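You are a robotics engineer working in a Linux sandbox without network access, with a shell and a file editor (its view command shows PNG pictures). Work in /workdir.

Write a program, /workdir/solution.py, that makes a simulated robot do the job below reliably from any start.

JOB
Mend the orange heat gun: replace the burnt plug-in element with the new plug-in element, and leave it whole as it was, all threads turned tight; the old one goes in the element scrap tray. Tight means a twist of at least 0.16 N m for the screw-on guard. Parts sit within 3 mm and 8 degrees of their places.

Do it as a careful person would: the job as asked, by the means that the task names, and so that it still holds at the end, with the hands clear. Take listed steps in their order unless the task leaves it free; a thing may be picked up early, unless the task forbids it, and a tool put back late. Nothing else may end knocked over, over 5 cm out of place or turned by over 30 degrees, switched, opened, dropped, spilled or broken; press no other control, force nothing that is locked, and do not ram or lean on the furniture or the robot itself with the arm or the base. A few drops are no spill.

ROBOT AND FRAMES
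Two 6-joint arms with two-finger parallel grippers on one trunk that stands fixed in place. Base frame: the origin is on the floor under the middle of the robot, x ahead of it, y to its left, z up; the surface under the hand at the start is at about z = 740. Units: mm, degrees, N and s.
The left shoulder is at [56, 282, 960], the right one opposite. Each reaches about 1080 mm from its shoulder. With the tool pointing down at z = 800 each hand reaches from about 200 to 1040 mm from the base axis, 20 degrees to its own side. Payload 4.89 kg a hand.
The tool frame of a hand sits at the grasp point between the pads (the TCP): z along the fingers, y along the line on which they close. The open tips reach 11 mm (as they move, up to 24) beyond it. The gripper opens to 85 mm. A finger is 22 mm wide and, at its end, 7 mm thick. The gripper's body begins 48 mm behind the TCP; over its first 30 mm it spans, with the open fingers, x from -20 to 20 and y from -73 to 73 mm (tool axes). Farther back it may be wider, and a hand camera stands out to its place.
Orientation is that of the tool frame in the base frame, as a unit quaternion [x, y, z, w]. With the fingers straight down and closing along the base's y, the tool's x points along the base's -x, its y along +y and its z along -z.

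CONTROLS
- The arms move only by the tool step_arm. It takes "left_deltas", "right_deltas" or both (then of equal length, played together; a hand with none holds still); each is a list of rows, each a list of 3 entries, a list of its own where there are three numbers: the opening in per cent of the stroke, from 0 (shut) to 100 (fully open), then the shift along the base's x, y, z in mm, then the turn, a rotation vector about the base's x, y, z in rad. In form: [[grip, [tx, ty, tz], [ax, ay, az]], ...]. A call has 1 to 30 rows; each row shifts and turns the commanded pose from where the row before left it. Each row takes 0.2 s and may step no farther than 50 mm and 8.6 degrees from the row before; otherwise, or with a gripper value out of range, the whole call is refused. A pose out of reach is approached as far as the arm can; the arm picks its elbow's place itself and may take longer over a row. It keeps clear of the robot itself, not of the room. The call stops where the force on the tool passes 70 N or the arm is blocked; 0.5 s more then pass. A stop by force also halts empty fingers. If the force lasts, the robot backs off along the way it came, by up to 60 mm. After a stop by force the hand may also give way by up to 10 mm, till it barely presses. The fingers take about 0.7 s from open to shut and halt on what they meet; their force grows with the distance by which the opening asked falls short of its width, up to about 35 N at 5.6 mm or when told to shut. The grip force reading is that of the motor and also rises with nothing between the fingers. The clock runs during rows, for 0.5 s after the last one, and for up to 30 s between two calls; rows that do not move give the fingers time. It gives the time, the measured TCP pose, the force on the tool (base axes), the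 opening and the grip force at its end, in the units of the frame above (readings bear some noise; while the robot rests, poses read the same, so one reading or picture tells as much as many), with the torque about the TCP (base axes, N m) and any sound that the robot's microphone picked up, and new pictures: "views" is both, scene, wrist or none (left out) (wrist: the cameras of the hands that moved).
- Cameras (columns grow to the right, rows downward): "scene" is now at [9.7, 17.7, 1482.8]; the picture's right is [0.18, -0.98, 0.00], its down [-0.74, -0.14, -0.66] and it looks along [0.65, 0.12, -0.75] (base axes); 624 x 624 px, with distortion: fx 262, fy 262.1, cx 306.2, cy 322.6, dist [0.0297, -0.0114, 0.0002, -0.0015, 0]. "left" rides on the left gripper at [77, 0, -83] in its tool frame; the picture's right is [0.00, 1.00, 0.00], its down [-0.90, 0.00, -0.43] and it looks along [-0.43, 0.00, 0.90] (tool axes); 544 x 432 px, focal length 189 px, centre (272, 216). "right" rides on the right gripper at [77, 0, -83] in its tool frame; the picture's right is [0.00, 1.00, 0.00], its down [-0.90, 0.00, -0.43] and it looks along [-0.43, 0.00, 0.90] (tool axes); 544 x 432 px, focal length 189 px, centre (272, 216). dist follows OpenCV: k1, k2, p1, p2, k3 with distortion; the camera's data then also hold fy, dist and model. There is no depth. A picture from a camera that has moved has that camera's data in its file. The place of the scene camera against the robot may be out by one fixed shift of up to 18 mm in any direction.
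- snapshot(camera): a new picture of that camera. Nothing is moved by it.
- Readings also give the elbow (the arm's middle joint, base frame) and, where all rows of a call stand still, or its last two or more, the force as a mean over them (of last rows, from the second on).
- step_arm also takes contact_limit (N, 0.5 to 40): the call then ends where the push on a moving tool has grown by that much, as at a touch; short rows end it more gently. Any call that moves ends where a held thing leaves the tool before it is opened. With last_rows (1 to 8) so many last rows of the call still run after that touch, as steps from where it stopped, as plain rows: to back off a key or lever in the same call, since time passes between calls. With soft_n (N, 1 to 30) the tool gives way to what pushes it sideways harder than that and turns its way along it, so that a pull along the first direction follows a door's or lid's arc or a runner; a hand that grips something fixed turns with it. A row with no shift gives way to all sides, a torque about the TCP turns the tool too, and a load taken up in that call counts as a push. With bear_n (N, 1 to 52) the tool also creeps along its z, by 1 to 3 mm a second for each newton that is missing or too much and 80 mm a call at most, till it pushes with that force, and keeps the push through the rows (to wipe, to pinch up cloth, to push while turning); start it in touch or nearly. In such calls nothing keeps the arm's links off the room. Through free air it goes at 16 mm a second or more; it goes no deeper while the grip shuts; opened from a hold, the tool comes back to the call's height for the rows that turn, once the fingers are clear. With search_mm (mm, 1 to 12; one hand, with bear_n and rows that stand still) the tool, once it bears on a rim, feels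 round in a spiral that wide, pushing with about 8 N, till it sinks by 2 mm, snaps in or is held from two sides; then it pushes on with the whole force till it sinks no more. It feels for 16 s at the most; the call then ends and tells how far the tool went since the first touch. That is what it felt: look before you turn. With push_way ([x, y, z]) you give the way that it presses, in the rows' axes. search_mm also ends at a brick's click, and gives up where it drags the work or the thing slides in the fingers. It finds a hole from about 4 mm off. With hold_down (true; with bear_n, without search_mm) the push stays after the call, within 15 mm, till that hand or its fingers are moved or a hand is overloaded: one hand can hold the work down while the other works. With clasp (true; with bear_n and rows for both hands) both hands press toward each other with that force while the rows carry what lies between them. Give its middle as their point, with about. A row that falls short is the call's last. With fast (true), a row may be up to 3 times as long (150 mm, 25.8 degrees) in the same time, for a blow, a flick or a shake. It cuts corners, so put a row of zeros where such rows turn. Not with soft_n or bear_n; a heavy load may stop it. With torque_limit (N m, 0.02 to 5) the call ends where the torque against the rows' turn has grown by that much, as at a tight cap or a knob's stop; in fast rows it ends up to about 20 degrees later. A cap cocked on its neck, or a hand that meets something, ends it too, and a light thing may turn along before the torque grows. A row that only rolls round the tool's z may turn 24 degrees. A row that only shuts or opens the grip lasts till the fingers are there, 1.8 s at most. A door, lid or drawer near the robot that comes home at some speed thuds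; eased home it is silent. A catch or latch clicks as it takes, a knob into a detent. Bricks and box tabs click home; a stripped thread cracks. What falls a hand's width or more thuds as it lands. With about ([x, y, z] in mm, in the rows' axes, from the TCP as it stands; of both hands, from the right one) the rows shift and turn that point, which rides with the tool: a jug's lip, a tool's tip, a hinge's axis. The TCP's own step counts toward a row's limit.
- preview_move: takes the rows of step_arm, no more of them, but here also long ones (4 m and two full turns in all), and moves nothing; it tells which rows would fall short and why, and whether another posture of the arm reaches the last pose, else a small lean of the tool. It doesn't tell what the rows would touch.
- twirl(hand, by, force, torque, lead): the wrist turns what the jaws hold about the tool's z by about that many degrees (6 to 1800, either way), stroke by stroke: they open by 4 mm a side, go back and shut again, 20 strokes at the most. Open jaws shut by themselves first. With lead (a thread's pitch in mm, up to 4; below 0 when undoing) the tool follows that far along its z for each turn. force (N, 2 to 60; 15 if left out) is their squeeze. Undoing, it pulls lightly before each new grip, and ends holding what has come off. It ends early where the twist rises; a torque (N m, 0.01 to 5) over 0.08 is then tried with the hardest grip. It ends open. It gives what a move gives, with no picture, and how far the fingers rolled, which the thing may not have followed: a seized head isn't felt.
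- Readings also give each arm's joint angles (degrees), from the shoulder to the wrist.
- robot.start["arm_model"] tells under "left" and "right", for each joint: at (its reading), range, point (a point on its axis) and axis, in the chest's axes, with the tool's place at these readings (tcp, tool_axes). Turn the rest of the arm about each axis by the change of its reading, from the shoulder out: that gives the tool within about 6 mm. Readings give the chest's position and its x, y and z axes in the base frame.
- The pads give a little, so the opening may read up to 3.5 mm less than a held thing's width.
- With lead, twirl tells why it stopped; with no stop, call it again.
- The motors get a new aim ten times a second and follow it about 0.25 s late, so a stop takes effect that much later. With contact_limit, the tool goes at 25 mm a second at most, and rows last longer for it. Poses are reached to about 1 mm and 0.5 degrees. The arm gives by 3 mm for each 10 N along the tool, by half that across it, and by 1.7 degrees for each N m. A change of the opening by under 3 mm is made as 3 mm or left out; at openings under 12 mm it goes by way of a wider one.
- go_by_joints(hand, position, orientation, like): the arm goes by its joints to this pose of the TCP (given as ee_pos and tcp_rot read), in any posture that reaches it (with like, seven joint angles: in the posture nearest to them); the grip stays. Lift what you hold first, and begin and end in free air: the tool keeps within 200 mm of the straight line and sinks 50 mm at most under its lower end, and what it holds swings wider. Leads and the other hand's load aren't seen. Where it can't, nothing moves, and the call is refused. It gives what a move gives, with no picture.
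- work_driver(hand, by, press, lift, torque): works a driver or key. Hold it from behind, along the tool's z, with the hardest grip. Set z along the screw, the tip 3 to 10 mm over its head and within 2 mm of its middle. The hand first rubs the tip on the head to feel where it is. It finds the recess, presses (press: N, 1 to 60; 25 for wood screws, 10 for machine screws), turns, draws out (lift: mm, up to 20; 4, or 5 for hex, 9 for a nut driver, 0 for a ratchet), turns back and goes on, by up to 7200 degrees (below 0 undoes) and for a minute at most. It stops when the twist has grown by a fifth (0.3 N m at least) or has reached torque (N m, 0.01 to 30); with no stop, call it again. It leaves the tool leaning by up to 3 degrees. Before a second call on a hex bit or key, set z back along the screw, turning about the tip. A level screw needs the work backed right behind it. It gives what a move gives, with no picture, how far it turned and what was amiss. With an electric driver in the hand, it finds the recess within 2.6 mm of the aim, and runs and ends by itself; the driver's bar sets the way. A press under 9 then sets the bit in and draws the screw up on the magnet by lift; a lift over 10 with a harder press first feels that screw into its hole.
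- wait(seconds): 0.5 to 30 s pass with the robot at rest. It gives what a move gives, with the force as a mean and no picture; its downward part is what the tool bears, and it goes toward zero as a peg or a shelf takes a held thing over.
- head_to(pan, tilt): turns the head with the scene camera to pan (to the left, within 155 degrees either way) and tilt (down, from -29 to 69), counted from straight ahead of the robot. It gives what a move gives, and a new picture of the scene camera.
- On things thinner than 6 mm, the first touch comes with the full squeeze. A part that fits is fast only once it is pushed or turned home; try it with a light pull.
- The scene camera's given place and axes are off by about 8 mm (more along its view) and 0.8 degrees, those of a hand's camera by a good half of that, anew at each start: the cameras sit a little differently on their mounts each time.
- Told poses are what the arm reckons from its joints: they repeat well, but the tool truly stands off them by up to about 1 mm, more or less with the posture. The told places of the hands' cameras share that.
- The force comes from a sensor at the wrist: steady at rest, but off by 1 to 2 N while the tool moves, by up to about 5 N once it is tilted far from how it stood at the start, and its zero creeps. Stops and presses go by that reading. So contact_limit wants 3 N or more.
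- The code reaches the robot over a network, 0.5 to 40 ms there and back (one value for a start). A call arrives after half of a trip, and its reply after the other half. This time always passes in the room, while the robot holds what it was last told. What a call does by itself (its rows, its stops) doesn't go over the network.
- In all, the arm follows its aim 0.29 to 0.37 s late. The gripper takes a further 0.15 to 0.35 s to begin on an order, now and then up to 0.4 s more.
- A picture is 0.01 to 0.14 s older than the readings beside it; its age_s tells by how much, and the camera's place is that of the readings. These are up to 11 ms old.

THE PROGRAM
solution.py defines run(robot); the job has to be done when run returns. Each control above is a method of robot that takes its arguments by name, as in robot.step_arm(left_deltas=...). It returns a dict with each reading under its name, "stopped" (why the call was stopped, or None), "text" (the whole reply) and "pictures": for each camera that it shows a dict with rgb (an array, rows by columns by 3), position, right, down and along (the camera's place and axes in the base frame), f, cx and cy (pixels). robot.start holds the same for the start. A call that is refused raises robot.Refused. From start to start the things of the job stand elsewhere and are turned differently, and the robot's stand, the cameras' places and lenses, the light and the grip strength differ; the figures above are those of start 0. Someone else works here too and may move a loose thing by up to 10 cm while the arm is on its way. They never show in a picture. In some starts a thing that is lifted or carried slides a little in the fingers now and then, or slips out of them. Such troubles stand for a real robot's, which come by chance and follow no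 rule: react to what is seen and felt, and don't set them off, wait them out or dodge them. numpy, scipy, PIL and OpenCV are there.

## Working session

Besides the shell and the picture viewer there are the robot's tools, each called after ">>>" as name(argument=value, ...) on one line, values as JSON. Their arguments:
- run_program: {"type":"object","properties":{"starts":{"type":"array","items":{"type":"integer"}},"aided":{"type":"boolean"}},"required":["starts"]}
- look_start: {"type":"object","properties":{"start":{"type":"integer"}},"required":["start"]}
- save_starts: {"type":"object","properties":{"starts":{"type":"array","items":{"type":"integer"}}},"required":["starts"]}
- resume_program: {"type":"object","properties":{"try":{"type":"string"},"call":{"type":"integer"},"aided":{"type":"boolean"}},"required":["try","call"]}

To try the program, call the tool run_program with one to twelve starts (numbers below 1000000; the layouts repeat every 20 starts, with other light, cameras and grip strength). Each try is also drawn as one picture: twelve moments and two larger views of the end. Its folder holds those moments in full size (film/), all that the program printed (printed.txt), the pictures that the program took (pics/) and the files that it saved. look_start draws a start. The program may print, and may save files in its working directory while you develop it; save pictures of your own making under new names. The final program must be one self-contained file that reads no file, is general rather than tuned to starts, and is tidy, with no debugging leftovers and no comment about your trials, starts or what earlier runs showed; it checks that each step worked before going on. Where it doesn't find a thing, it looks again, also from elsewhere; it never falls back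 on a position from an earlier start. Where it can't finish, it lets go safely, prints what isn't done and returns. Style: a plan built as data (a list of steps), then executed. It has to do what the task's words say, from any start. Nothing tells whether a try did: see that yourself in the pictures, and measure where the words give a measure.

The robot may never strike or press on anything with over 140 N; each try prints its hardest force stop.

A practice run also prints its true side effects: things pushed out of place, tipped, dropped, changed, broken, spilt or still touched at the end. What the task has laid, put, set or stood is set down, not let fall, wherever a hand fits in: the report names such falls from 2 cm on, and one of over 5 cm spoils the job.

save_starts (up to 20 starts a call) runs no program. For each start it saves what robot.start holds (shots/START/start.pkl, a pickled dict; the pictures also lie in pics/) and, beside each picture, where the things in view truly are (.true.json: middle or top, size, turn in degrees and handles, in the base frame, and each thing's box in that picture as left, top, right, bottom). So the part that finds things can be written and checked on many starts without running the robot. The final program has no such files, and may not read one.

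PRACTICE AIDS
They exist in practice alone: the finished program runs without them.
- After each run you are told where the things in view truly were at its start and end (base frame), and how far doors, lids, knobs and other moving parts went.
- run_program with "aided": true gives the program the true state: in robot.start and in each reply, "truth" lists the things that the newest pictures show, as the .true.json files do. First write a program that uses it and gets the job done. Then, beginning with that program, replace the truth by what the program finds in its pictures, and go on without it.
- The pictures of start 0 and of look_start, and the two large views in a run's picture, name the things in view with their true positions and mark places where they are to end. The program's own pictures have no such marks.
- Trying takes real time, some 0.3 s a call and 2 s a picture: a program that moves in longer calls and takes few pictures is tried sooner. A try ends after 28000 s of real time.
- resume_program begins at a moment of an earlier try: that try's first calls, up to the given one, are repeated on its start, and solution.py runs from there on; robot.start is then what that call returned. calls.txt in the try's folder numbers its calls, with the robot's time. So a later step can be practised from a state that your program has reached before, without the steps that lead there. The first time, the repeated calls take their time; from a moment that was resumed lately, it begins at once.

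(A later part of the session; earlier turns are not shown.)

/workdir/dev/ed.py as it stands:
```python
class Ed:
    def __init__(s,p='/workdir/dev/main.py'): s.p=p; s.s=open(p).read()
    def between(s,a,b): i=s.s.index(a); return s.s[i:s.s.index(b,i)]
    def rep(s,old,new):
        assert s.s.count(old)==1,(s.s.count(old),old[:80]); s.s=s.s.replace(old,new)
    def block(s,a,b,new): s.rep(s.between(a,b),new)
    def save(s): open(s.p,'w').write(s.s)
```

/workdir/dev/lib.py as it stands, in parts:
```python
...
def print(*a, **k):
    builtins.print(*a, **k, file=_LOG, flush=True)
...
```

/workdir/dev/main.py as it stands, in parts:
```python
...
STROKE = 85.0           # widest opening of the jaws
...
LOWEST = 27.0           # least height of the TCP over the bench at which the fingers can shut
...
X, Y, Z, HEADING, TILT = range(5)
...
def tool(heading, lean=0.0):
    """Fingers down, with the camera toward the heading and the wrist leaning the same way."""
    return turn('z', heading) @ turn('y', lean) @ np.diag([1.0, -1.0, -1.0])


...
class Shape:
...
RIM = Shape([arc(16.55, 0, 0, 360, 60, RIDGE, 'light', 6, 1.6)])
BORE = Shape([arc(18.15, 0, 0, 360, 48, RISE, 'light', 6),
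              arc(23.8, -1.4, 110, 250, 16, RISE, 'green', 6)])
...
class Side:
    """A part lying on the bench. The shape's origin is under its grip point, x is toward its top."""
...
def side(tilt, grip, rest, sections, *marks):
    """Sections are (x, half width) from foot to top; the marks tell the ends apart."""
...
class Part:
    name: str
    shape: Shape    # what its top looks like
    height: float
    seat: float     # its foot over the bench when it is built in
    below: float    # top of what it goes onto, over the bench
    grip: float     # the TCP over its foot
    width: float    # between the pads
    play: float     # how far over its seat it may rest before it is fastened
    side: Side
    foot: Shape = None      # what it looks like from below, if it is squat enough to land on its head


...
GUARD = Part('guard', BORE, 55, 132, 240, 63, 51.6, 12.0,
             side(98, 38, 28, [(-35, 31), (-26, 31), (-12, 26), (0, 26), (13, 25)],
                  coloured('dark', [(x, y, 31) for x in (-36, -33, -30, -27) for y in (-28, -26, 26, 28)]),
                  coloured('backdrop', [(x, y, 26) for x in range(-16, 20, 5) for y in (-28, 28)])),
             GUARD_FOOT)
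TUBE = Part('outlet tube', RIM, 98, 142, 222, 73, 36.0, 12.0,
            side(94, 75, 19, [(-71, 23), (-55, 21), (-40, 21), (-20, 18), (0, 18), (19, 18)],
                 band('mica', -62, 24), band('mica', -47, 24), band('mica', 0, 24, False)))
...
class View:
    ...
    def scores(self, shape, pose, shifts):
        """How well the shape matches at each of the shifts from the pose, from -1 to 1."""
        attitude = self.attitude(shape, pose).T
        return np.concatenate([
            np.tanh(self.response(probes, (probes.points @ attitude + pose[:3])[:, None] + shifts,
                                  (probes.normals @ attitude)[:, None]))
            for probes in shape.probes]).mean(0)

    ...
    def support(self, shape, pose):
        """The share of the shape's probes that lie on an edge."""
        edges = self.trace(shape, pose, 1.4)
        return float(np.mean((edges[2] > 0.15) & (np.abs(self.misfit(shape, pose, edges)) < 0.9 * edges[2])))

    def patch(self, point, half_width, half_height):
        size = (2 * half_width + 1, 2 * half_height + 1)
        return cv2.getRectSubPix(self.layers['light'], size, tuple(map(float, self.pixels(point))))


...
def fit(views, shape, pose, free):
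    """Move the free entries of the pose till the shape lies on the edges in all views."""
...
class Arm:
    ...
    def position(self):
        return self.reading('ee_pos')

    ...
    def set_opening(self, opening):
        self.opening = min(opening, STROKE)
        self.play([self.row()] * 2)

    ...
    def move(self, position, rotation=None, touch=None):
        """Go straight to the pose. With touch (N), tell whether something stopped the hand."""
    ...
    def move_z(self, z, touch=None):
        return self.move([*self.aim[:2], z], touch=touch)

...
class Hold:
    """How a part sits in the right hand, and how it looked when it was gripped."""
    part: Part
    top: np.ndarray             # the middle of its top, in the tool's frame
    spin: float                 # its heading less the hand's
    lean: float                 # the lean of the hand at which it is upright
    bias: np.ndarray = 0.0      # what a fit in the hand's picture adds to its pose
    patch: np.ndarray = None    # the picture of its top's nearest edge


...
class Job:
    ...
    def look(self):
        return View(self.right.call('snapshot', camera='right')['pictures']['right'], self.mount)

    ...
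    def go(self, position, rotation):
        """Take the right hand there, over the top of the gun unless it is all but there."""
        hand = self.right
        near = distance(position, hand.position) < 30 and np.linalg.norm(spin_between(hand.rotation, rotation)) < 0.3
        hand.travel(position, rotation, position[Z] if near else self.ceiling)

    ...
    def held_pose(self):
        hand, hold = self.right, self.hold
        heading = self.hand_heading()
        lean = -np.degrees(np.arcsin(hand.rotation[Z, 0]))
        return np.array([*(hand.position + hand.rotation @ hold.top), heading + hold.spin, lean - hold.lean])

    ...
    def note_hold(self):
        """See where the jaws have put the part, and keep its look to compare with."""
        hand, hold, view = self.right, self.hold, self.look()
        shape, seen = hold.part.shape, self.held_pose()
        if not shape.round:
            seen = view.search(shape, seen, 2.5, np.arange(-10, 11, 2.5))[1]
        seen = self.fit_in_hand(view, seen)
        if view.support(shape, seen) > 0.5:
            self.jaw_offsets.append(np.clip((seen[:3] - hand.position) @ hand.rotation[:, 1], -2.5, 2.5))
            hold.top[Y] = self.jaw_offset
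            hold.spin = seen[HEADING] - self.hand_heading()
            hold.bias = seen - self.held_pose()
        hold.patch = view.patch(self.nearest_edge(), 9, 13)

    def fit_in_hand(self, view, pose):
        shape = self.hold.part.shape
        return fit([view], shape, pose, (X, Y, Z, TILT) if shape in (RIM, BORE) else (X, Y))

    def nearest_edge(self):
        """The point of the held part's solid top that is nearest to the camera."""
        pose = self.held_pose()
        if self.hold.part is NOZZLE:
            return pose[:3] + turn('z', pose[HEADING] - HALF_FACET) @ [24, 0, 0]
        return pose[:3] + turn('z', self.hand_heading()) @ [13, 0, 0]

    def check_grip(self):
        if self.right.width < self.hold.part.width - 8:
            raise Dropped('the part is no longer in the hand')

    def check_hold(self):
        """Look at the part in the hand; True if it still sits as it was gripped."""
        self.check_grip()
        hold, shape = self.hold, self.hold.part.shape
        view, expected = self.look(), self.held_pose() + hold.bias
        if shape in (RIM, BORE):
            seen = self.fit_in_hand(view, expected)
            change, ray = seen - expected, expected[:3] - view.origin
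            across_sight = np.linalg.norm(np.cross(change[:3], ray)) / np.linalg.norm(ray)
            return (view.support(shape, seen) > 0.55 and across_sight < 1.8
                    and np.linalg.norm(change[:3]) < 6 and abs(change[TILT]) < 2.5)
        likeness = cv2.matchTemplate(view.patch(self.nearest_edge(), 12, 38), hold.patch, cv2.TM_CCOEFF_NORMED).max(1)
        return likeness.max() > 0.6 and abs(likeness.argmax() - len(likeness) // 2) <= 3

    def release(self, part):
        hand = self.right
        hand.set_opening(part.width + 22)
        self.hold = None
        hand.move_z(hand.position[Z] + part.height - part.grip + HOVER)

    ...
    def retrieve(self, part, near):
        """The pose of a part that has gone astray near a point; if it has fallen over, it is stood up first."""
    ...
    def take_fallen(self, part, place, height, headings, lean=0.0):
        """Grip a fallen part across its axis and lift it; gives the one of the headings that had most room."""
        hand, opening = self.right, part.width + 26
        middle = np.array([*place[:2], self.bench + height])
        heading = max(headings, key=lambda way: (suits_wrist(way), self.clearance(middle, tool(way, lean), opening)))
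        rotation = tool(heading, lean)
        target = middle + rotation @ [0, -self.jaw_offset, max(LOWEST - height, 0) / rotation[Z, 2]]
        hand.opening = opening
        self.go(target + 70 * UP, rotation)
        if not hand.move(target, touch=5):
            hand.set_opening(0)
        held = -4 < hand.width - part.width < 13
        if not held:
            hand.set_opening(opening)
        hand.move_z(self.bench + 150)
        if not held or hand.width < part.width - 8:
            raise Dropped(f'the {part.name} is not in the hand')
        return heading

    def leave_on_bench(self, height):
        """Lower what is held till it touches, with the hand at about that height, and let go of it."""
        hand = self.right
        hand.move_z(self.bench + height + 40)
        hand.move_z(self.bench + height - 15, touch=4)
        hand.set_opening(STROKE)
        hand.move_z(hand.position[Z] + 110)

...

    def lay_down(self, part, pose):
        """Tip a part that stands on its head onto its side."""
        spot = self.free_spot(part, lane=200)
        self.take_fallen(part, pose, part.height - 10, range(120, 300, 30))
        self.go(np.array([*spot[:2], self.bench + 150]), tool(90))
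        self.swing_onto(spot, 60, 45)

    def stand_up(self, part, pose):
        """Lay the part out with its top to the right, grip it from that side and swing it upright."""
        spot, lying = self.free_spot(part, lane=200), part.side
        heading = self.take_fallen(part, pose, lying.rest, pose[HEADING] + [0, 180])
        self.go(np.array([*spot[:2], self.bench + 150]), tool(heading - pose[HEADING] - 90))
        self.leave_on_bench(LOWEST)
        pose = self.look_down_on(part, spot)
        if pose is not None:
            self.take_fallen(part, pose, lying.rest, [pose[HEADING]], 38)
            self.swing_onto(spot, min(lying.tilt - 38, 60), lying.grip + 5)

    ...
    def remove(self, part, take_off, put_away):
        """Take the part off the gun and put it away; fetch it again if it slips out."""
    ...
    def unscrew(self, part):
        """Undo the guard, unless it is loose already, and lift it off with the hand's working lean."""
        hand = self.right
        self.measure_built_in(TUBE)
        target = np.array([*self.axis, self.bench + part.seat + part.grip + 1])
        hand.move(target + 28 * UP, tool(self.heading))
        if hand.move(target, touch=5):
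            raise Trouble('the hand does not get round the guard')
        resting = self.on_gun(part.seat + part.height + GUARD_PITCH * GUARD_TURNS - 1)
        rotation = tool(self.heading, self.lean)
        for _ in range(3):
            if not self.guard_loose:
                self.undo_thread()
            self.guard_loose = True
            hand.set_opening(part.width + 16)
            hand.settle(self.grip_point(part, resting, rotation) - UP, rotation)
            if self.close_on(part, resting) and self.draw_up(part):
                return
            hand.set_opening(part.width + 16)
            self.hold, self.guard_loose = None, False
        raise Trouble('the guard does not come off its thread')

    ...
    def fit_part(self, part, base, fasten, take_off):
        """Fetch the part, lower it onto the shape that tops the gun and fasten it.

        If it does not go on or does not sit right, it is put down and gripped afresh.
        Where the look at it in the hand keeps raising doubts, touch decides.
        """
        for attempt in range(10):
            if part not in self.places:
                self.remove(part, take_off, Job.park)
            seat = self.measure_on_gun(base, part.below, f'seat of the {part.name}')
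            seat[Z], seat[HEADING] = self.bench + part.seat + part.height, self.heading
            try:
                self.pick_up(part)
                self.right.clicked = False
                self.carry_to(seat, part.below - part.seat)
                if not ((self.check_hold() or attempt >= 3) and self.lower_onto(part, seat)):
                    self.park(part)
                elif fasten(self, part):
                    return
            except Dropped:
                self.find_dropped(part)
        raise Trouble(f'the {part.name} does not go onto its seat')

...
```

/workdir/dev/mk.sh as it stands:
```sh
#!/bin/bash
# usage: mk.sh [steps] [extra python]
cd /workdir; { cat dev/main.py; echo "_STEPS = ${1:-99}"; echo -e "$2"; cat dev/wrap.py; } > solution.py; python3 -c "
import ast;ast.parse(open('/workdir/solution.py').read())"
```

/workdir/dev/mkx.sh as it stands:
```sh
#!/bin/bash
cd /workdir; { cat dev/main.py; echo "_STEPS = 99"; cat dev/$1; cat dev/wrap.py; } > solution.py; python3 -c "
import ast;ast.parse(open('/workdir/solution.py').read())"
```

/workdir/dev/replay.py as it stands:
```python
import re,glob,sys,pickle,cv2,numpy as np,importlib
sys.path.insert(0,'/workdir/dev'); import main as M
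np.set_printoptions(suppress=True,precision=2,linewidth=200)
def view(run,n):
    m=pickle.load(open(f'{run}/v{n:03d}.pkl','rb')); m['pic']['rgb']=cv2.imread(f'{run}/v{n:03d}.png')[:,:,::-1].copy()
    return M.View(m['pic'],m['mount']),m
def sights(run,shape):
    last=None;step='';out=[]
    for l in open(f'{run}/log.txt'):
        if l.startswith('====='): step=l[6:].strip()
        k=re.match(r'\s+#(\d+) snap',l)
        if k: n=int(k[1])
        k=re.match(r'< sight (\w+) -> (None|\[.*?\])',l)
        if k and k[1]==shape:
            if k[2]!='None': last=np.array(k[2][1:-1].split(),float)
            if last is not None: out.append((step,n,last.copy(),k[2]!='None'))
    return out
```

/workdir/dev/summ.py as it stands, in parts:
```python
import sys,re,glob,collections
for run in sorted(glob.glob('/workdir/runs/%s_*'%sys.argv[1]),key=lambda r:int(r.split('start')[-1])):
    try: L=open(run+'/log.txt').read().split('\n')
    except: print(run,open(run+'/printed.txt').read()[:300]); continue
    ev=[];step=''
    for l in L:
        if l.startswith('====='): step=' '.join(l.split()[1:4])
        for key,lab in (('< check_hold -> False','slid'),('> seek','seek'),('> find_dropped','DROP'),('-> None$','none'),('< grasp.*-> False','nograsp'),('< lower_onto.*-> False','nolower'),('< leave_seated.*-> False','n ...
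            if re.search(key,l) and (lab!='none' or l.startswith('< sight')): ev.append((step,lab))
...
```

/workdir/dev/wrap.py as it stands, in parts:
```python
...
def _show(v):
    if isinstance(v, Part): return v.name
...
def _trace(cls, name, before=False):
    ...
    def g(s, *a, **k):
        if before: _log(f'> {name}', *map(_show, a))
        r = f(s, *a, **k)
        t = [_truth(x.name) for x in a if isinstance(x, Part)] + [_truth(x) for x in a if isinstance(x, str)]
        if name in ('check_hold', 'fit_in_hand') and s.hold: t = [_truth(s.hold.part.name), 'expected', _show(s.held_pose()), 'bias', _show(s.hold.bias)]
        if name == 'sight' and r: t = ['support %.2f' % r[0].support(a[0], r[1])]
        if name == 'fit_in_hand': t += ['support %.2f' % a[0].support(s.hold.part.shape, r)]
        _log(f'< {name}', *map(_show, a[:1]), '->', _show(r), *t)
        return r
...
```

```bash
cd /workdir; cat > dev/t20.py <<'E'
from replay import *
from main import *
n_ok=0;S=[]
for run in sorted(glob.glob('/workdir/runs/03[4-9]_*')+glob.glob('/workdir/runs/04*_*')):
    try: L=open(run+'/log.txt').read().split('\n')
    except: continue
    for i,l in enumerate(L):
        if l.startswith('====='): step=l[6:22]
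        k=re.match(r'\s+#(\d+) snap',l)
        if k: n=int(k[1])
        k=re.match(r'< check_hold -> (\w+) (.*?)expected \[(.*?)\] bias (.*)',l)
        if k and L[i-1].startswith('< fit_in_hand') and ('tube' in step or 'guard' in step):
            shape=RIM if 'tube' in step else BORE
            v,m=view(run,n); res=[]
            for slack in (50 if shape is RIM else 12,0):
                e=np.array(k[3].split(),float)
                shifts=np.mgrid[-3:4,-3:4,-slack-2:4].reshape(3,-1).T
                sc=v.scores(shape,e,shifts); d=shifts[sc.argmax()]; e[:3]+=d
                seen=fit([v],shape,e,(X,Y,Z,TILT)); s=v.support(shape,seen); res.append((s>0.55 and abs(seen[TILT])<5,d,sc.max(),s,seen[TILT]))
            ok,d,sc,s,t=res[0]; n_ok+=ok; S.append((sc,s,t))
            if not ok or d[2]<-8 or not res[1][0]: print(run[14:],step,k[1],'->',ok,d,'score %.2f sup %.2f tilt %.1f'%(sc,s,t),'| no slack',res[1][0],'%.2f'%res[1][3],k[2][-28:])
print(n_ok,len(S),np.percentile(S,[0,3,10,50,90,97,100],axis=0))
E
cd dev; python3 t20.py
```

```text
034_start0 lift the tube an False -> True [  0   0 -40] score 0.98 sup 0.97 tilt 2.1 | no slack False 0.22 89] top 838 yaw -94 tilt 0] 
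034_start0 put the tube and False -> True [ 0 -1 -5] score 1.00 sup 0.90 tilt 1.7 | no slack False 0.25 3] top 1072 yaw -94 tilt 0] 
035_start2 put the tube and False -> True [ 0  0 -8] score 1.00 sup 1.00 tilt -0.0 | no slack False 0.23 1] top 1070 yaw -93 tilt 0] 
036_start45 put the tube and False -> True [  0  -2 -10] score 1.00 sup 1.00 tilt 0.6 | no slack False 0.25  
037_start56 put the tube and False -> True [ 1 -3 -4] score 0.60 sup 0.85 tilt 2.5 | no slack False 0.23  
040_start56 put the tube and False -> True [ 0 -3 -4] score 0.63 sup 0.77 tilt 3.0 | no slack False 0.17 4] top 1074 yaw -93 tilt 1] 
040_start56 put the tube and False -> False [ -2  -1 -18] score 0.51 sup 0.38 tilt 0.3 | no slack False 0.38 ] top 1049 yaw -95 tilt 25] 
040_start56 put the tube and False -> False [ -2   0 -32] score 0.28 sup 0.43 tilt 3.7 | no slack False 0.33 4] top 850 yaw -95 tilt 25] 
040_start56 put the tube and False -> True [ 0 -3 -3] score 0.51 sup 0.80 tilt 2.5 | no slack False 0.20 5] top 1075 yaw -94 tilt 1] 
042_start56 put the tube and False -> True [ 0 -2 -3] score 0.52 sup 0.85 tilt 1.9 | no slack False 0.38 6] top 1105 yaw -93 tilt 1] 
043_start58 put the tube and False -> True [  0   0 -38] score 0.97 sup 0.97 tilt 3.7 | no slack False 0.23  
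043_start58 put the tube and False -> True [  0   0 -39] score 1.00 sup 1.00 tilt 1.4 | no slack False 0.23  
043_start59 lift the tube an False -> True [  0  -1 -27] score 1.00 sup 0.97 tilt 0.7 | no slack False 0.28  
043_start62 put the tube and False -> True [  0  -2 -37] score 0.85 sup 0.87 tilt 2.3 | no slack False 0.35  
043_start62 put the tube and False -> True [  0  -1 -39] score 0.89 sup 0.92 tilt 3.8 | no slack False 0.23  
043_start67 put the tube and False -> True [  0  -1 -33] score 1.00 sup 1.00 tilt 2.3 | no slack False 0.33  
118 120 [[ 0.28  0.38 -0.82]
 [ 0.57  0.67 -0.43]
 [ 0.75  0.73 -0.03]
 [ 0.89  0.83  0.65]
 [ 1.    0.98  2.27]
 [ 1.    1.    3.24]
 [ 1.    1.    3.77]]
```

```bash
cd /workdir; cat > /tmp/e.py <<'E'
import sys; sys.path.insert(0,'/workdir/dev')
from ed import Ed
e=Ed()
e.rep("    bias: np.ndarray = 0.0      # what a fit in the hand's picture adds to its pose\n","")
e.rep("            hold.bias = seen - self.held_pose()\n","")
e.rep("RIM, 98, 142, 222, 73, 36.0, 12.0,","RIM, 98, 142, 222, 73, 36.0, 46.0,")
e.rep("    play: float     # how far over its seat it may rest before it is fastened","    play: float     # how much higher the hand may be once the part is down on its seat")
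e.block("    def check_hold(self):","    def release(self",'''    def check_hold(self, slide=0):
        """Look at the part in the hand; True if it sits as it was gripped. A ring may have slid that far down."""
        self.check_grip()
        view, shape, pose = self.look(), self.hold.part.shape, self.held_pose()
        if shape in (RIM, BORE):
            shifts = np.mgrid[-3:4, -3:4, -slide - 2:4].reshape(3, -1).T
            pose[:3] += shifts[view.scores(shape, pose, shifts).argmax()]
            pose = self.fit_in_hand(view, pose)
            return view.support(shape, pose) > 0.55 and abs(pose[TILT]) < 5
        window = view.patch(self.nearest_edge(), 12, 38)
        likeness = cv2.matchTemplate(window, self.hold.patch, cv2.TM_CCOEFF_NORMED).max(1)
        return likeness.max() > 0.6 and abs(likeness.argmax() - len(likeness) // 2) <= 3

''')
e.rep("(self.check_hold() or attempt >= 3)","(self.check_hold(part.play) or attempt >= 3)")
e.rep('''        if not hand.move(target, touch=5):
            hand.set_opening(0)
        held =''','''        if hand.move(target, touch=5):
            hand.move_z(hand.position[Z] + 6)
        hand.set_opening(0)
        held =''')
e.block("    def leave_on_bench(self","    def lay_down(",'''    def leave_on_bench(self):
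        """Lower what is held till it touches, and let go of it."""
        hand = self.right
        hand.move_z(self.bench, touch=4)
        hand.set_opening(STROKE)
        hand.move_z(hand.position[Z] + 110)

    def swing_onto(self, spot, lean):
        """Swing what is held by leaning the hand to the right, and leave it on the spot."""
        hand = self.right
        hand.move([*spot[:2], self.bench + 150], tool(90, -lean))
        self.leave_on_bench()
        hand.move(hand.aim, tool(90))

''')
e.rep("self.swing_onto(spot, 60, 45)","self.swing_onto(spot, 60)")
e.rep("self.leave_on_bench(LOWEST)","self.leave_on_bench()")
e.rep("self.swing_onto(spot, min(lying.tilt - 38, 60), lying.grip + 5)","self.swing_onto(spot, min(lying.tilt - 38, 60))")
e.save()
e=Ed('/workdir/dev/wrap.py')
e.rep(", 'bias', _show(s.hold.bias)]","]")
e.save()
E
python3 /tmp/e.py; grep -n "side.grip\|\.grip\b" dev/main.py | head -30; grep -n "^def side" -A10 dev/main.py
```

```text
695:        grip = pose[:3] + (part.grip - part.height) * UP
870:        return pose[:3] + (part.grip - part.height) * UP - self.jaw_offset * rotation[:, 1]
948:        hand.move_z(hand.position[Z] + part.height - part.grip + HOVER)
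1145:                if right.position[Z] > self.bench + part.below + part.grip + 2:
1153:        return not self.right.move_z(self.bench + part.below + part.grip + 5, touch=18)
1164:        hand.settle([*self.axis, self.bench + GUARD.seat + GUARD.grip + 1 + rise], tool(self.hand_heading()))
1175:                hand.move([*self.axis, self.bench + GUARD.seat + GUARD.grip], touch=4)
1183:        target = np.array([*self.axis, self.bench + part.seat + part.grip + 1])
1240:        hand.move_z(self.bench + part.below + part.grip + 7, touch=4)
160:def side(tilt, grip, rest, sections, *marks):
161-    """Sections are (x, half width) from foot to top; the marks tell the ends apart."""
162-    (foot, _), (top, _) = sections[0], sections[-1]
163-    inside = [(x, y * half, rest) for x, half in sections for y in (-0.5, 0, 0.5)]
164-    around = ([(x, y * (half + 6), rest) for x, half in sections for y in (-1, 1)]
165-              + [(x, y, rest) for x in (foot - 13, top + 13) for y in (-8, 0, 8)])
166-    probes = [coloured('backdrop', inside, False), coloured('backdrop', around), *marks]
167-    return Side(Shape(probes, round=False), tilt, grip, rest)
168-
169-
170-def band(layer, x, z, expected=True):
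```

```bash
cd /workdir; cat > /tmp/e.py <<'E'
import sys; sys.path.insert(0,'/workdir/dev')
from ed import Ed
e=Ed()
e.rep("    grip: float     # the grip point, from its foot\n","")
e.rep("def side(tilt, grip, rest, sections, *marks):","def side(tilt, rest, sections, *marks):")
e.rep("Side(Shape(probes, round=False), tilt, grip, rest)","Side(Shape(probes, round=False), tilt, rest)")
e.rep("side(114, 11, 22,","side(114, 22,"); e.rep("side(98, 38, 28,","side(98, 28,"); e.rep("side(94, 75, 19,","side(94, 19,")
e.s=e.s.replace("side(91, 76, 15,","side(91, 15,")
e.save()
E
python3 /tmp/e.py; dev/mk.sh; grep -n "#2[6-9][0-9] " runs/043_start67/log.txt | head -0; sed -n '/^ *50[0-9]/p' runs/043_start67/calls.txt | head -0; head -3 runs/043_start67/calls.txt
```

```text
1 3.6 s step_arm
2 5.7 s step_arm
3 5.8 s snapshot
```

>>> run_program(starts=[67,58,62], aided=true)

```text
start 67: the program ran to its end; ended at 640 s after 359 calls; force stops 0; side effects: none; picture: runs/044_start67/film.png
truly, at the start (base frame, mm): flanged outlet tube middle [600.0, 70.0, 931.0], turned -90.0 degrees; new plug-in element middle [680.0, -100.0, 788.0], turned -90.0 degrees; screw-on guard middle [600.0, 70.0, 899.0], turned -90.0 degrees; wide nozzle middle [600.0, 70.0, 991.0], turned -90.0 degrees; element scrap tray top [563.0, -222.0, 744.0], turned -67.0 degrees; stripped gun body middle [600.0, 135.0, 815.0], turned -90.0 degrees
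truly, at the end (base frame, mm): flanged outlet tube middle [601.0, 70.0, 931.0], turned -89.0 degrees; new plug-in element middle [601.0, 70.0, 917.0], turned -91.0 degrees; screw-on guard middle [601.0, 70.0, 899.0], turned -110.0 degrees; wide nozzle middle [601.0, 70.0, 991.0], turned -90.0 degrees; burnt plug-in element middle [562.0, -221.0, 789.0], turned -92.0 degrees; element scrap tray top [563.0, -222.0, 744.0], turned -67.0 degrees; stripped gun body middle [601.0, 135.0, 815.0], turned -90.0 degrees; hot end leaflet middle [881.0, 285.0, 873.0], turned -91.0 degrees; element scrap tray middle [563.0, -222.0, 757.0], turned -67.0 degrees; guide pillar middle [605.0, 595.0, 777.0], turned -90.0 degrees
The heat gun is mended.

start 58: the program ran to its end; ended at 634 s after 364 calls; force stops 0; side effects: none; picture: runs/044_start58/film.png
truly, at the start (base frame, mm): flanged outlet tube middle [650.0, 120.0, 931.0], turned -90.0 degrees; new plug-in element middle [730.0, -50.0, 788.0], turned -90.0 degrees; screw-on guard middle [650.0, 120.0, 899.0], turned -90.0 degrees; wide nozzle middle [650.0, 120.0, 991.0], turned -90.0 degrees; element scrap tray top [573.0, -171.0, 744.0], turned -77.0 degrees
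truly, at the end (base frame, mm): flanged outlet tube middle [651.0, 120.0, 931.0], turned -88.0 degrees; new plug-in element middle [651.0, 120.0, 917.0], turned -90.0 degrees; screw-on guard middle [651.0, 120.0, 900.0], turned -90.0 degrees; wide nozzle middle [651.0, 120.0, 991.0], turned -90.0 degrees; burnt plug-in element middle [573.0, -171.0, 789.0], turned -90.0 degrees; element scrap tray top [573.0, -171.0, 744.0], turned -77.0 degrees; stripped gun body middle [651.0, 185.0, 815.0], turned -90.0 degrees; hot end leaflet middle [888.0, 315.0, 873.0], turned -85.0 degrees; element scrap tray middle [573.0, -171.0, 757.0], turned -77.0 degrees; guide pillar middle [655.0, 645.0, 777.0], turned -90.0 degrees
The heat gun is mended.

start 62: the program ran to its end; ended at 621 s after 360 calls; force stops 0; side effects: none; picture: runs/044_start62/film.png
truly, at the start (base frame, mm): flanged outlet tube middle [600.0, 120.0, 931.0], turned -90.0 degrees; new plug-in element middle [680.0, -50.0, 788.0], turned -90.0 degrees; screw-on guard middle [600.0, 120.0, 899.0], turned -90.0 degrees; wide nozzle middle [600.0, 120.0, 991.0], turned -90.0 degrees; element scrap tray top [515.0, -209.0, 744.0], turned -98.0 degrees; stripped gun body middle [600.0, 185.0, 815.0], turned -90.0 degrees; hot end leaflet middle [791.0, 304.0, 873.0], turned -85.0 degrees
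truly, at the end (base frame, mm): flanged outlet tube middle [600.0, 120.0, 931.0], turned -98.0 degrees; new plug-in element middle [600.0, 121.0, 917.0], turned -90.0 degrees; screw-on guard middle [600.0, 121.0, 899.0], turned -92.0 degrees; wide nozzle middle [600.0, 120.0, 991.0], turned -91.0 degrees; burnt plug-in element middle [514.0, -210.0, 789.0], turned -93.0 degrees; element scrap tray top [515.0, -209.0, 744.0], turned -98.0 degrees; stripped gun body middle [600.0, 186.0, 815.0], turned -90.0 degrees; hot end leaflet middle [791.0, 304.0, 873.0], turned -85.0 degrees; element scrap tray middle [515.0, -209.0, 757.0], turned -98.0 degrees; guide pillar middle [605.0, 645.0, 777.0], turned -90.0 degrees
The heat gun is mended.
```

```bash
cd /workdir; python3 dev/summ.py 044 1; for s in 67 58 62; do sed -n '/put the tube/,/screw the guard/p' runs/044_start$s/log.txt | grep -A8 "< check_hold" | cut -c1-190; done
```

```text
044_start58 ['#364', '[634]'] The heat gun is mended.
     
     [nozzle [651, 120, 991] top 1020 yaw -90] [guard [651, 120, 900] top 927 yaw -90] [tube [651, 120, 931] top 980 yaw -88] [sleeve [651, 120, 903] top 920 yaw -90] [new p [651, 120, 917] top 962 yaw -90] [burnt [573, -171, 789] top 834 yaw -90] [body [651, 185, 815] top 882 yaw -90] lean 0 jaw [-1.65 -0.79 -0.81 -1.11 -1.24 -1.01 -1.07]
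044_start62 ['#360', '[621]'] The heat gun is mended.
     
     [nozzle [600, 120, 991] top 1020 yaw -91] [guard [600, 121, 899] top 927 yaw -92] [tube [600, 120, 931] top 980 yaw -98] [sleeve [600, 121, 903] top 920 yaw -98] [new p [600, 121, 917] top 962 yaw -90] [burnt [514, -210, 789] top 834 yaw -93] [body [600, 186, 815] top 882 yaw -90] lean 0 jaw [-1.07 -1.17 -0.49 -0.35 -0.52 -0.86 -1.26]
044_start67 ['#359', '[640]'] The heat gun is mended.
     
     [nozzle [601, 70, 991] top 1020 yaw -90] [guard [601, 70, 899] top 927 yaw -110] [tube [601, 70, 931] top 980 yaw -89] [sleeve [602, 70, 903] top 920 yaw -91] [new p [601, 70, 917] top 962 yaw -91] [burnt [562, -221, 789] top 834 yaw -92] [body [601, 135, 815] top 882 yaw -90] lean 0 jaw [-1.07 -0.67 -0.96 -0.62 -0.7  -1.04 -0.92]
< check_hold 46.00 -> True T[tube [602, 70, 1059] top 1108 yaw -91 tilt 0] expected [ 602.67 69.44 1108.91 -82.46 -0.08]
> lower_onto outlet tube [602.33 69.16 980.8 -82.58 0. ]
  #246 [412] r step_* p=[602.1 69.1 1043.0] h=-82.5 z=[-0.1 -0.1] j7=-66.1 f=[-0.2 0.1 -0.1] w=35.7 e=[0.3 0.4 0.2][-0.1 0.1 0.1] 
  #247 [413] r step_ p=[602.2 69.1 1043.1] h=-82.5 z=[-0.1 -0.1] j7=-66.1 f=[-0.1 0.2 0.1] w=35.7 e=[0.5 0.4 0.3][-0.1 0.1 0.1] 
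  #248 [417] r step_* p=[602.1 69.0 956.3] h=-82.5 z=[-0.1 -0.1] j7=-66.1 f=[-0.4 0.0 1.4] w=35.7 ## stopped in row 3 (right hand): TOUCH
< lower_onto outlet tube -> True T[tube [602, 70, 931] top 980 yaw -91 tilt 0]
  #249 [419] r step_ p=[602.0 69.0 956.3] h=-82.5 z=[-0.1 -0.1] j7=-66.1 f=[-0.7 0.4 1.1] w=58.5 e=[-0.1 0.0 0.0][-0.0 0.0 0.0] 
  #250 [420] r step_ p=[601.8 68.9 1019.4] h=-82.5 z=[0.1 0.1] j7=-66.1 f=[-0.5 0.0 0.1] w=58.5 e=[-0.3 -0.1 0.1][0.2 -0.2 0.0] 
  #252 [422] r step_ p=[601.7 68.8 1018.7] h=-82.5 z=[0.1 0.1] j7=-66.1 f=[-0.5 0.4 0.3] w=85.2 e=[-0.6 -0.4 -0.1][0.1 -0.1 0.1] 
< check_hold 46.00 -> True T[tube [651, 121, 1060] top 1109 yaw -91 tilt 0] expected [ 651.95 121.99 1109.77 -82.46 0.01]
> lower_onto outlet tube [651.97 121.09 980.88 -82.46 0. ]
  #251 [415] r step_* p=[650.9 122.2 1043.5] h=-82.5 z=[-0.2 -0.0] j7=-64.6 f=[-0.3 -0.1 0.3] w=35.5 e=[0.1 0.5 0.6][-0.0 0.1 -0.0] 
  #252 [416] r step_ p=[651.1 121.3 1042.8] h=-82.5 z=[-0.2 -0.0] j7=-64.7 f=[-0.3 0.2 0.3] w=35.5 e=[0.3 -0.2 -0.1][-0.0 0.2 -0.0] 
  #253 [421] r step_* p=[650.9 122.0 955.9] h=-82.5 z=[-0.2 -0.0] j7=-64.6 f=[-0.3 0.1 0.4] w=35.5 ## stopped in row 3 (right hand): TOUCH
< lower_onto outlet tube -> True T[tube [651, 120, 931] top 980 yaw -91 tilt 0]
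  #254 [422] r step_ p=[650.9 122.1 955.9] h=-82.5 z=[-0.2 -0.0] j7=-64.6 f=[-0.4 -0.1 0.4] w=58.3 e=[0.0 0.1 0.0][-0.0 -0.0 0.0] 
  #255 [423] r step_ p=[650.8 122.0 1018.9] h=-82.5 z=[-0.2 -0.0] j7=-64.6 f=[-0.1 -0.9 -0.4] w=58.3 e=[-0.1 0.0 -0.0][-0.0 -0.0 0.0] 
  #257 [425] r step_ p=[651.7 121.4 1018.9] h=-82.5 z=[-0.2 -0.0] j7=-64.7 f=[-0.7 -0.6 -1.0] w=85.2 e=[-0.3 0.3 0.0][-0.0 0.2 -0.0] 
< check_hold 46.00 -> True T[tube [600, 120, 1059] top 1108 yaw -92 tilt 0] expected [ 599.85 121.3 1110.11 -82.46 -0.09]
> lower_onto outlet tube [600.1 121.41 981.91 -82.4 0. ]
  #248 [405] r step_* p=[599.6 121.6 1043.8] h=-82.5 z=[0.1 -0.1] j7=-62.5 f=[0.9 -0.1 -0.5] w=35.5 e=[0.1 -0.3 -0.1][-0.1 -0.1 -0.0] 
  #249 [406] r step_ p=[599.6 121.6 1044.0] h=-82.5 z=[0.1 -0.1] j7=-62.5 f=[0.8 -0.2 -0.3] w=35.5 e=[0.1 -0.3 0.1][-0.1 -0.1 -0.1] 
  #250 [410] r step_* p=[599.3 122.2 957.3] h=-82.5 z=[0.0 -0.0] j7=-62.5 f=[0.8 0.7 0.0] w=35.5 ## stopped in row 3 (right hand): TOUCH
< lower_onto outlet tube -> True T[tube [601, 120, 931] top 980 yaw -92 tilt 0]
  #251 [412] r step_ p=[599.3 122.2 957.3] h=-82.5 z=[-0.2 -0.0] j7=-62.5 f=[1.0 0.3 0.0] w=58.3 e=[0.0 0.0 0.0][-0.0 0.2 0.0] 
  #252 [413] r step_ p=[599.3 122.1 1020.4] h=-82.5 z=[0.0 -0.0] j7=-62.4 f=[0.7 0.0 -1.1] w=58.3 e=[0.0 -0.1 0.1][-0.0 -0.0 -0.0] 
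  #254 [415] r step_ p=[600.2 121.2 1020.2] h=-82.5 z=[0.0 -0.0] j7=-62.6 f=[0.8 0.2 -0.7] w=85.2 e=[0.1 -0.2 0.3][0.0 0.0 -0.1] 
```

```bash
cd /workdir; cat > dev/x_slide.py <<'E'

# throwaway: hold the tube at the fingertips, and prop it on the tray's wall, to practise the recovery
_park = Job.park; _grasp = Job.grasp; _todo = {TUBE}
def _g(job, part, pose, heading):
    ok = _grasp(job, part, pose, heading); hand = job.right
    if ok and part in (TUBE, GUARD):
        hand.set_opening(part.width + 8); hand.move_z(hand.aim[2] + (35 if part is TUBE else 4)); hand.set_opening(0)
    return ok
def _prop(job, part):
    _park(job, part)
    if part not in _todo or job.lean: return
    _todo.remove(part); hand = job.right
    pose = job.places.pop(part); spot = job.tray[:3] + [0, 84, 0]
    job.take_fallen(part, pose, 75, [-90])
    job.go(np.array([*spot[:2], job.bench + 190]), tool(90)); job.swing_onto(spot, 60)
    job.places[part] = job.retrieve(part, spot)
Job.grasp = _g
PLAN = [tuple(_prop if x is _park else x for x in s) for s in PLAN]
E
dev/mkx.sh x_slide.py
```

```text
(no output)
```

>>> run_program(starts=[0,16,2], aided=true)

```text
start 0: the program ran to its end; ended at 780 s after 500 calls; force stops 0; side effects: none; picture: runs/045_start0/film.png
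truly, at the start (base frame, mm): flanged outlet tube middle [600.0, 120.0, 931.0], turned -90.0 degrees; new plug-in element middle [680.0, -50.0, 788.0], turned -90.0 degrees; screw-on guard middle [600.0, 120.0, 899.0], turned -90.0 degrees; wide nozzle middle [600.0, 120.0, 991.0], turned -90.0 degrees; element scrap tray top [518.0, -163.0, 744.0], turned -95.0 degrees; element scrap tray middle [518.0, -163.0, 757.0], turned -95.0 degrees
truly, at the end (base frame, mm): flanged outlet tube middle [601.0, 120.0, 931.0], turned -79.0 degrees; new plug-in element middle [601.0, 120.0, 917.0], turned -91.0 degrees; screw-on guard middle [601.0, 120.0, 900.0], turned -90.0 degrees; wide nozzle middle [601.0, 120.0, 991.0], turned -91.0 degrees; burnt plug-in element middle [517.0, -161.0, 789.0], turned -93.0 degrees; element scrap tray top [518.0, -163.0, 744.0], turned -95.0 degrees; stripped gun body middle [601.0, 185.0, 815.0], turned -90.0 degrees; hot end leaflet middle [788.0, 509.0, 873.0], turned -83.0 degrees; element scrap tray middle [518.0, -163.0, 757.0], turned -95.0 degrees; guide pillar middle [605.0, 645.0, 777.0], turned -90.0 degrees
The heat gun is mended.

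start 16: the program ran to its end; ended at 650 s after 379 calls; force stops 0; side effects: none; picture: runs/045_start16/film.png
truly, at the start (base frame, mm): flanged outlet tube middle [700.0, 170.0, 931.0], turned -90.0 degrees; new plug-in element middle [780.0, 0.0, 788.0], turned -90.0 degrees; screw-on guard middle [700.0, 170.0, 899.0], turned -90.0 degrees; wide nozzle middle [700.0, 170.0, 991.0], turned -90.0 degrees; element scrap tray top [614.0, -12.0, 744.0], turned 90.0 degrees
truly, at the end (base frame, mm): flanged outlet tube middle [700.0, 170.0, 931.0], turned -90.0 degrees; new plug-in element middle [700.0, 170.0, 917.0], turned -91.0 degrees; screw-on guard middle [700.0, 170.0, 899.0], turned -91.0 degrees; wide nozzle middle [700.0, 170.0, 991.0], turned -91.0 degrees; burnt plug-in element middle [614.0, -11.0, 789.0], turned -90.0 degrees; element scrap tray top [614.0, -12.0, 744.0], turned 90.0 degrees; stripped gun body middle [700.0, 235.0, 815.0], turned -90.0 degrees; hot end leaflet middle [939.0, 375.0, 873.0], turned -95.0 degrees; element scrap tray middle [614.0, -12.0, 757.0], turned 90.0 degrees; guide pillar middle [705.0, 695.0, 777.0], turned -90.0 degrees
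The heat gun is mended.

start 2: the program ran to its end; ended at 779 s after 506 calls; force stops 0; side effects: none; picture: runs/045_start2/film.png
truly, at the start (base frame, mm): flanged outlet tube middle [600.0, 120.0, 931.0], turned -90.0 degrees; new plug-in element middle [680.0, -50.0, 788.0], turned -90.0 degrees; screw-on guard middle [600.0, 120.0, 899.0], turned -90.0 degrees; wide nozzle middle [600.0, 120.0, 991.0], turned -90.0 degrees; element scrap tray top [515.0, -209.0, 744.0], turned -98.0 degrees; element scrap tray middle [515.0, -209.0, 757.0], turned -98.0 degrees
truly, at the end (base frame, mm): flanged outlet tube middle [601.0, 120.0, 931.0], turned -101.0 degrees; new plug-in element middle [601.0, 120.0, 917.0], turned -90.0 degrees; screw-on guard middle [601.0, 120.0, 900.0], turned -91.0 degrees; wide nozzle middle [601.0, 120.0, 991.0], turned -91.0 degrees; burnt plug-in element middle [515.0, -209.0, 789.0], turned -90.0 degrees; element scrap tray top [515.0, -209.0, 744.0], turned -98.0 degrees; stripped gun body middle [601.0, 185.0, 815.0], turned -90.0 degrees; hot end leaflet middle [791.0, 304.0, 873.0], turned -85.0 degrees; element scrap tray middle [515.0, -209.0, 757.0], turned -98.0 degrees; guide pillar middle [605.0, 645.0, 777.0], turned -90.0 degrees
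The heat gun is mended.
```

```bash
cd /workdir; python3 dev/summ.py 045 1; for s in 0 16 2; do echo; grep "^[<>=]" runs/045_start$s/log.txt | sed -n '/lift the tube/,/pull the burnt/p;/put the tube/,/push the nozzle/p' | grep -v "< sight\|grip_heading\|seek\|free_spot\|measure_on\|search_col\|fit_in\|grasp\|pick_up\|locate" | cut -c1-170; done
```

```text
045_start0 ['#500', '[780]'] The heat gun is mended.
     lift the tube:slidx1, lift the tube:seekx2, lift the tube:nonex4
     [nozzle [601, 120, 991] top 1020 yaw -91] [guard [601, 120, 900] top 927 yaw -90] [tube [601, 120, 931] top 980 yaw -79] [sleeve [601, 120, 903] top 920 yaw -79] [new p [601, 120, 917] top 962 yaw -91] [burnt [517, -161, 789] top 834 yaw -93] [body [601, 185, 815] top 882 yaw -90] lean 0 jaw [-1.64 -0.52 -1.18 -1.23 -1.34 -1.21 -1.51]
045_start2 ['#506', '[779]'] The heat gun is mended.
     lift the tube:slidx1, lift the tube:seekx2, lift the tube:nonex3, pull the burnt:nonex1
     [nozzle [601, 120, 991] top 1020 yaw -91] [guard [601, 120, 900] top 927 yaw -91] [tube [601, 120, 931] top 980 yaw -101] [sleeve [601, 120, 903] top 920 yaw -100] [new p [601, 120, 917] top 962 yaw -90] [burnt [515, -209, 789] top 834 yaw -90] [body [601, 185, 815] top 882 yaw -90] lean 0 jaw [-0.84 -0.73 -0.9  -0.61 -0.64 -0.52 -0.31]
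045_start16 ['#379', '[650]'] The heat gun is mended.
     lift the tube:slidx1
     [nozzle [700, 170, 991] top 1020 yaw -91] [guard [700, 170, 899] top 927 yaw -91] [tube [700, 170, 931] top 980 yaw -90] [sleeve [700, 170, 903] top 920 yaw -90] [new p [700, 170, 917] top 962 yaw -91] [burnt [614, -11, 789] top 834 yaw -90] [body [700, 235, 815] top 882 yaw -90] lean 12 jaw [ 0.21  0.23  0.5  -0.15  0.41  0.53  0.09]

===== lift the tube and its sleeve off
> set_down [ 366.34 -245.99 838.48 -82.34 0. ]
< check_hold -> False T[tube [365, -245, 789] top 838 yaw -90 tilt 0] expected [ 366.54 -245.24 873.11 -81.97 -0.09]
< set_down [ 366.34 -245.99 838.48 -82.34 0. ] -> True
> take_fallen outlet tube [ 366.22 -245.1 838.48 -82.34 0. ] 75 (-90)
< take_fallen outlet tube -> -90 T[tube [365, -245, 864] top 913 yaw -90 tilt 0]
> retrieve outlet tube [522.26 -78.99 740. ]
> find_lying outlet tube [522.26 -78.99 740. ]
< look_down_on outlet tube -> [525.12 -77.34 740. 272. 0. ] T[tube [523, -59, 782] top 824 yaw 94 tilt 66]
< find_lying outlet tube -> [525.12 -77.34 740. 272. 0. ] T[tube [523, -59, 782] top 824 yaw 94 tilt 66]
> stand_up outlet tube [525.12 -77.34 740. 272. 0. ]
> take_fallen outlet tube [525.12 -77.34 740. 272. 0. ] 19 [272. 452.]
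< take_fallen outlet tube -> 272.00 T[tube [524, -59, 873] top 915 yaw 98 tilt 67]
< look_down_on outlet tube -> [ 401.34 -313.73 740. 272. 0. ] T[tube [399, -289, 761] top 792 yaw -162 tilt 94]
> take_fallen outlet tube [ 401.34 -313.73 740. 272. 0. ] 19 (272.00) 38
< take_fallen outlet tube -> 272.00 T[tube [399, -289, 884] top 915 yaw -161 tilt 94]
< stand_up outlet tube -> None T[tube [402, -292, 789] top 838 yaw -79 tilt 0]
< retrieve outlet tube -> [ 402.87 -292.24 838.48 -82.34 0. ] T[tube [402, -292, 789] top 838 yaw -79 tilt 0]
===== pull the burnt element out and scrap it
===== put the tube and its sleeve back
< check_hold 46.00 -> True T[tube [602, 119, 1024] top 1073 yaw -79 tilt 0] expected [ 603.03 119.16 1108.28 -82.38 -0.08]
> lower_onto outlet tube [602.67 119.25 980.48 -82.34 0. ]
< lower_onto outlet tube -> True T[tube [602, 120, 931] top 980 yaw -79 tilt 0]
===== screw the guard on tight
< check_hold 12.00 -> True T[guard [601, 119, 1044] top 1072 yaw -91 tilt 0] expected [ 602.33 118.58 1075.99 -82.3 -0.09]
> lower_onto guard [602.81 119. 927.48 -82.34 0. ]
< lower_onto guard -> True T[guard [601, 120, 906] top 933 yaw -91 tilt 0]
===== push the nozzle on

===== lift the tube and its sleeve off
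> set_down [ 540.27 -172.34 839.73 -82.53 0. ]
< check_hold -> False T[tube [540, -171, 789] top 838 yaw -90 tilt 0] expected [ 540.63 -172.21 874.39 -82.67 -0.21]
< set_down [ 540.27 -172.34 839.73 -82.53 0. ] -> True
===== pull the burnt element out and scrap it
===== put the tube and its sleeve back
< check_hold 46.00 -> True T[tube [700, 170, 1024] top 1074 yaw -89 tilt 0] expected [ 700.45 168.26 1110.43 -82.07 -0.11]
> lower_onto outlet tube [700.35 168.46 981.73 -82.53 0. ]
< lower_onto outlet tube -> True T[tube [700, 170, 931] top 980 yaw -90 tilt 0]
===== screw the guard on tight
< check_hold 12.00 -> True T[guard [700, 170, 1043] top 1071 yaw -90 tilt 0] expected [ 700.33 168.78 1076.53 -82.64 -0.11]
> lower_onto guard [700.52 168.67 928.73 -82.53 0. ]
< lower_onto guard -> True T[guard [700, 170, 906] top 933 yaw -90 tilt 0]
===== push the nozzle on

===== lift the tube and its sleeve off
> set_down [ 371.29 -159.57 840.09 -82.5 0. ]
< check_hold -> False T[tube [370, -159, 789] top 838 yaw -90 tilt 1] expected [ 371.6 -158.84 875.42 -82.3 0.01]
< set_down [ 371.29 -159.57 840.09 -82.5 0. ] -> True
> take_fallen outlet tube [ 370.86 -158.03 840.09 -82.5 0. ] 75 (-90)
< take_fallen outlet tube -> -90 T[tube [369, -159, 864] top 913 yaw -90 tilt 0]
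> retrieve outlet tube [ 516.52 -126.18 740. ]
> find_lying outlet tube [ 516.52 -126.18 740. ]
< look_down_on outlet tube -> [ 518.05 -120.26 740. 272. 0. ] T[tube [516, -105, 782] top 824 yaw 88 tilt 66]
< find_lying outlet tube -> [ 518.05 -120.26 740. 272. 0. ] T[tube [516, -105, 782] top 824 yaw 88 tilt 66]
> stand_up outlet tube [ 518.05 -120.26 740. 272. 0. ]
> take_fallen outlet tube [ 518.05 -120.26 740. 272. 0. ] 19 [272. 452.]
< take_fallen outlet tube -> 272.00 T[tube [516, -105, 875] top 917 yaw 85 tilt 66]
< look_down_on outlet tube -> [ 381.87 -160.12 740. 272. 0. ] T[tube [378, -136, 761] top 792 yaw -18 tilt 94]
> take_fallen outlet tube [ 381.87 -160.12 740. 272. 0. ] 19 (272.00) 38
< take_fallen outlet tube -> 272.00 T[tube [379, -137, 884] top 915 yaw -15 tilt 94]
< stand_up outlet tube -> None T[tube [376, -134, 789] top 838 yaw -101 tilt 0]
< retrieve outlet tube -> [ 377.43 -133.52 840.09 -82.5 0. ] T[tube [376, -134, 789] top 838 yaw -101 tilt 0]
===== pull the burnt element out and scrap it
===== put the tube and its sleeve back
< check_hold 46.00 -> True T[tube [601, 119, 1025] top 1074 yaw -101 tilt 0] expected [ 602.31 120.68 1110.99 -82.46 0.09]
> lower_onto outlet tube [602.47 121.32 982.09 -82.5 0. ]
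< lower_onto outlet tube -> True T[tube [601, 120, 931] top 980 yaw -101 tilt 0]
===== screw the guard on tight
< check_hold 12.00 -> True T[guard [602, 120, 1044] top 1072 yaw -94 tilt 0] expected [ 602.39 121.01 1077.59 -82.62 -0.16]
> lower_onto guard [602.59 120.85 929.09 -82.5 0. ]
< lower_onto guard -> True T[guard [602, 120, 906] top 933 yaw -93 tilt 0]
===== push the nozzle on
```

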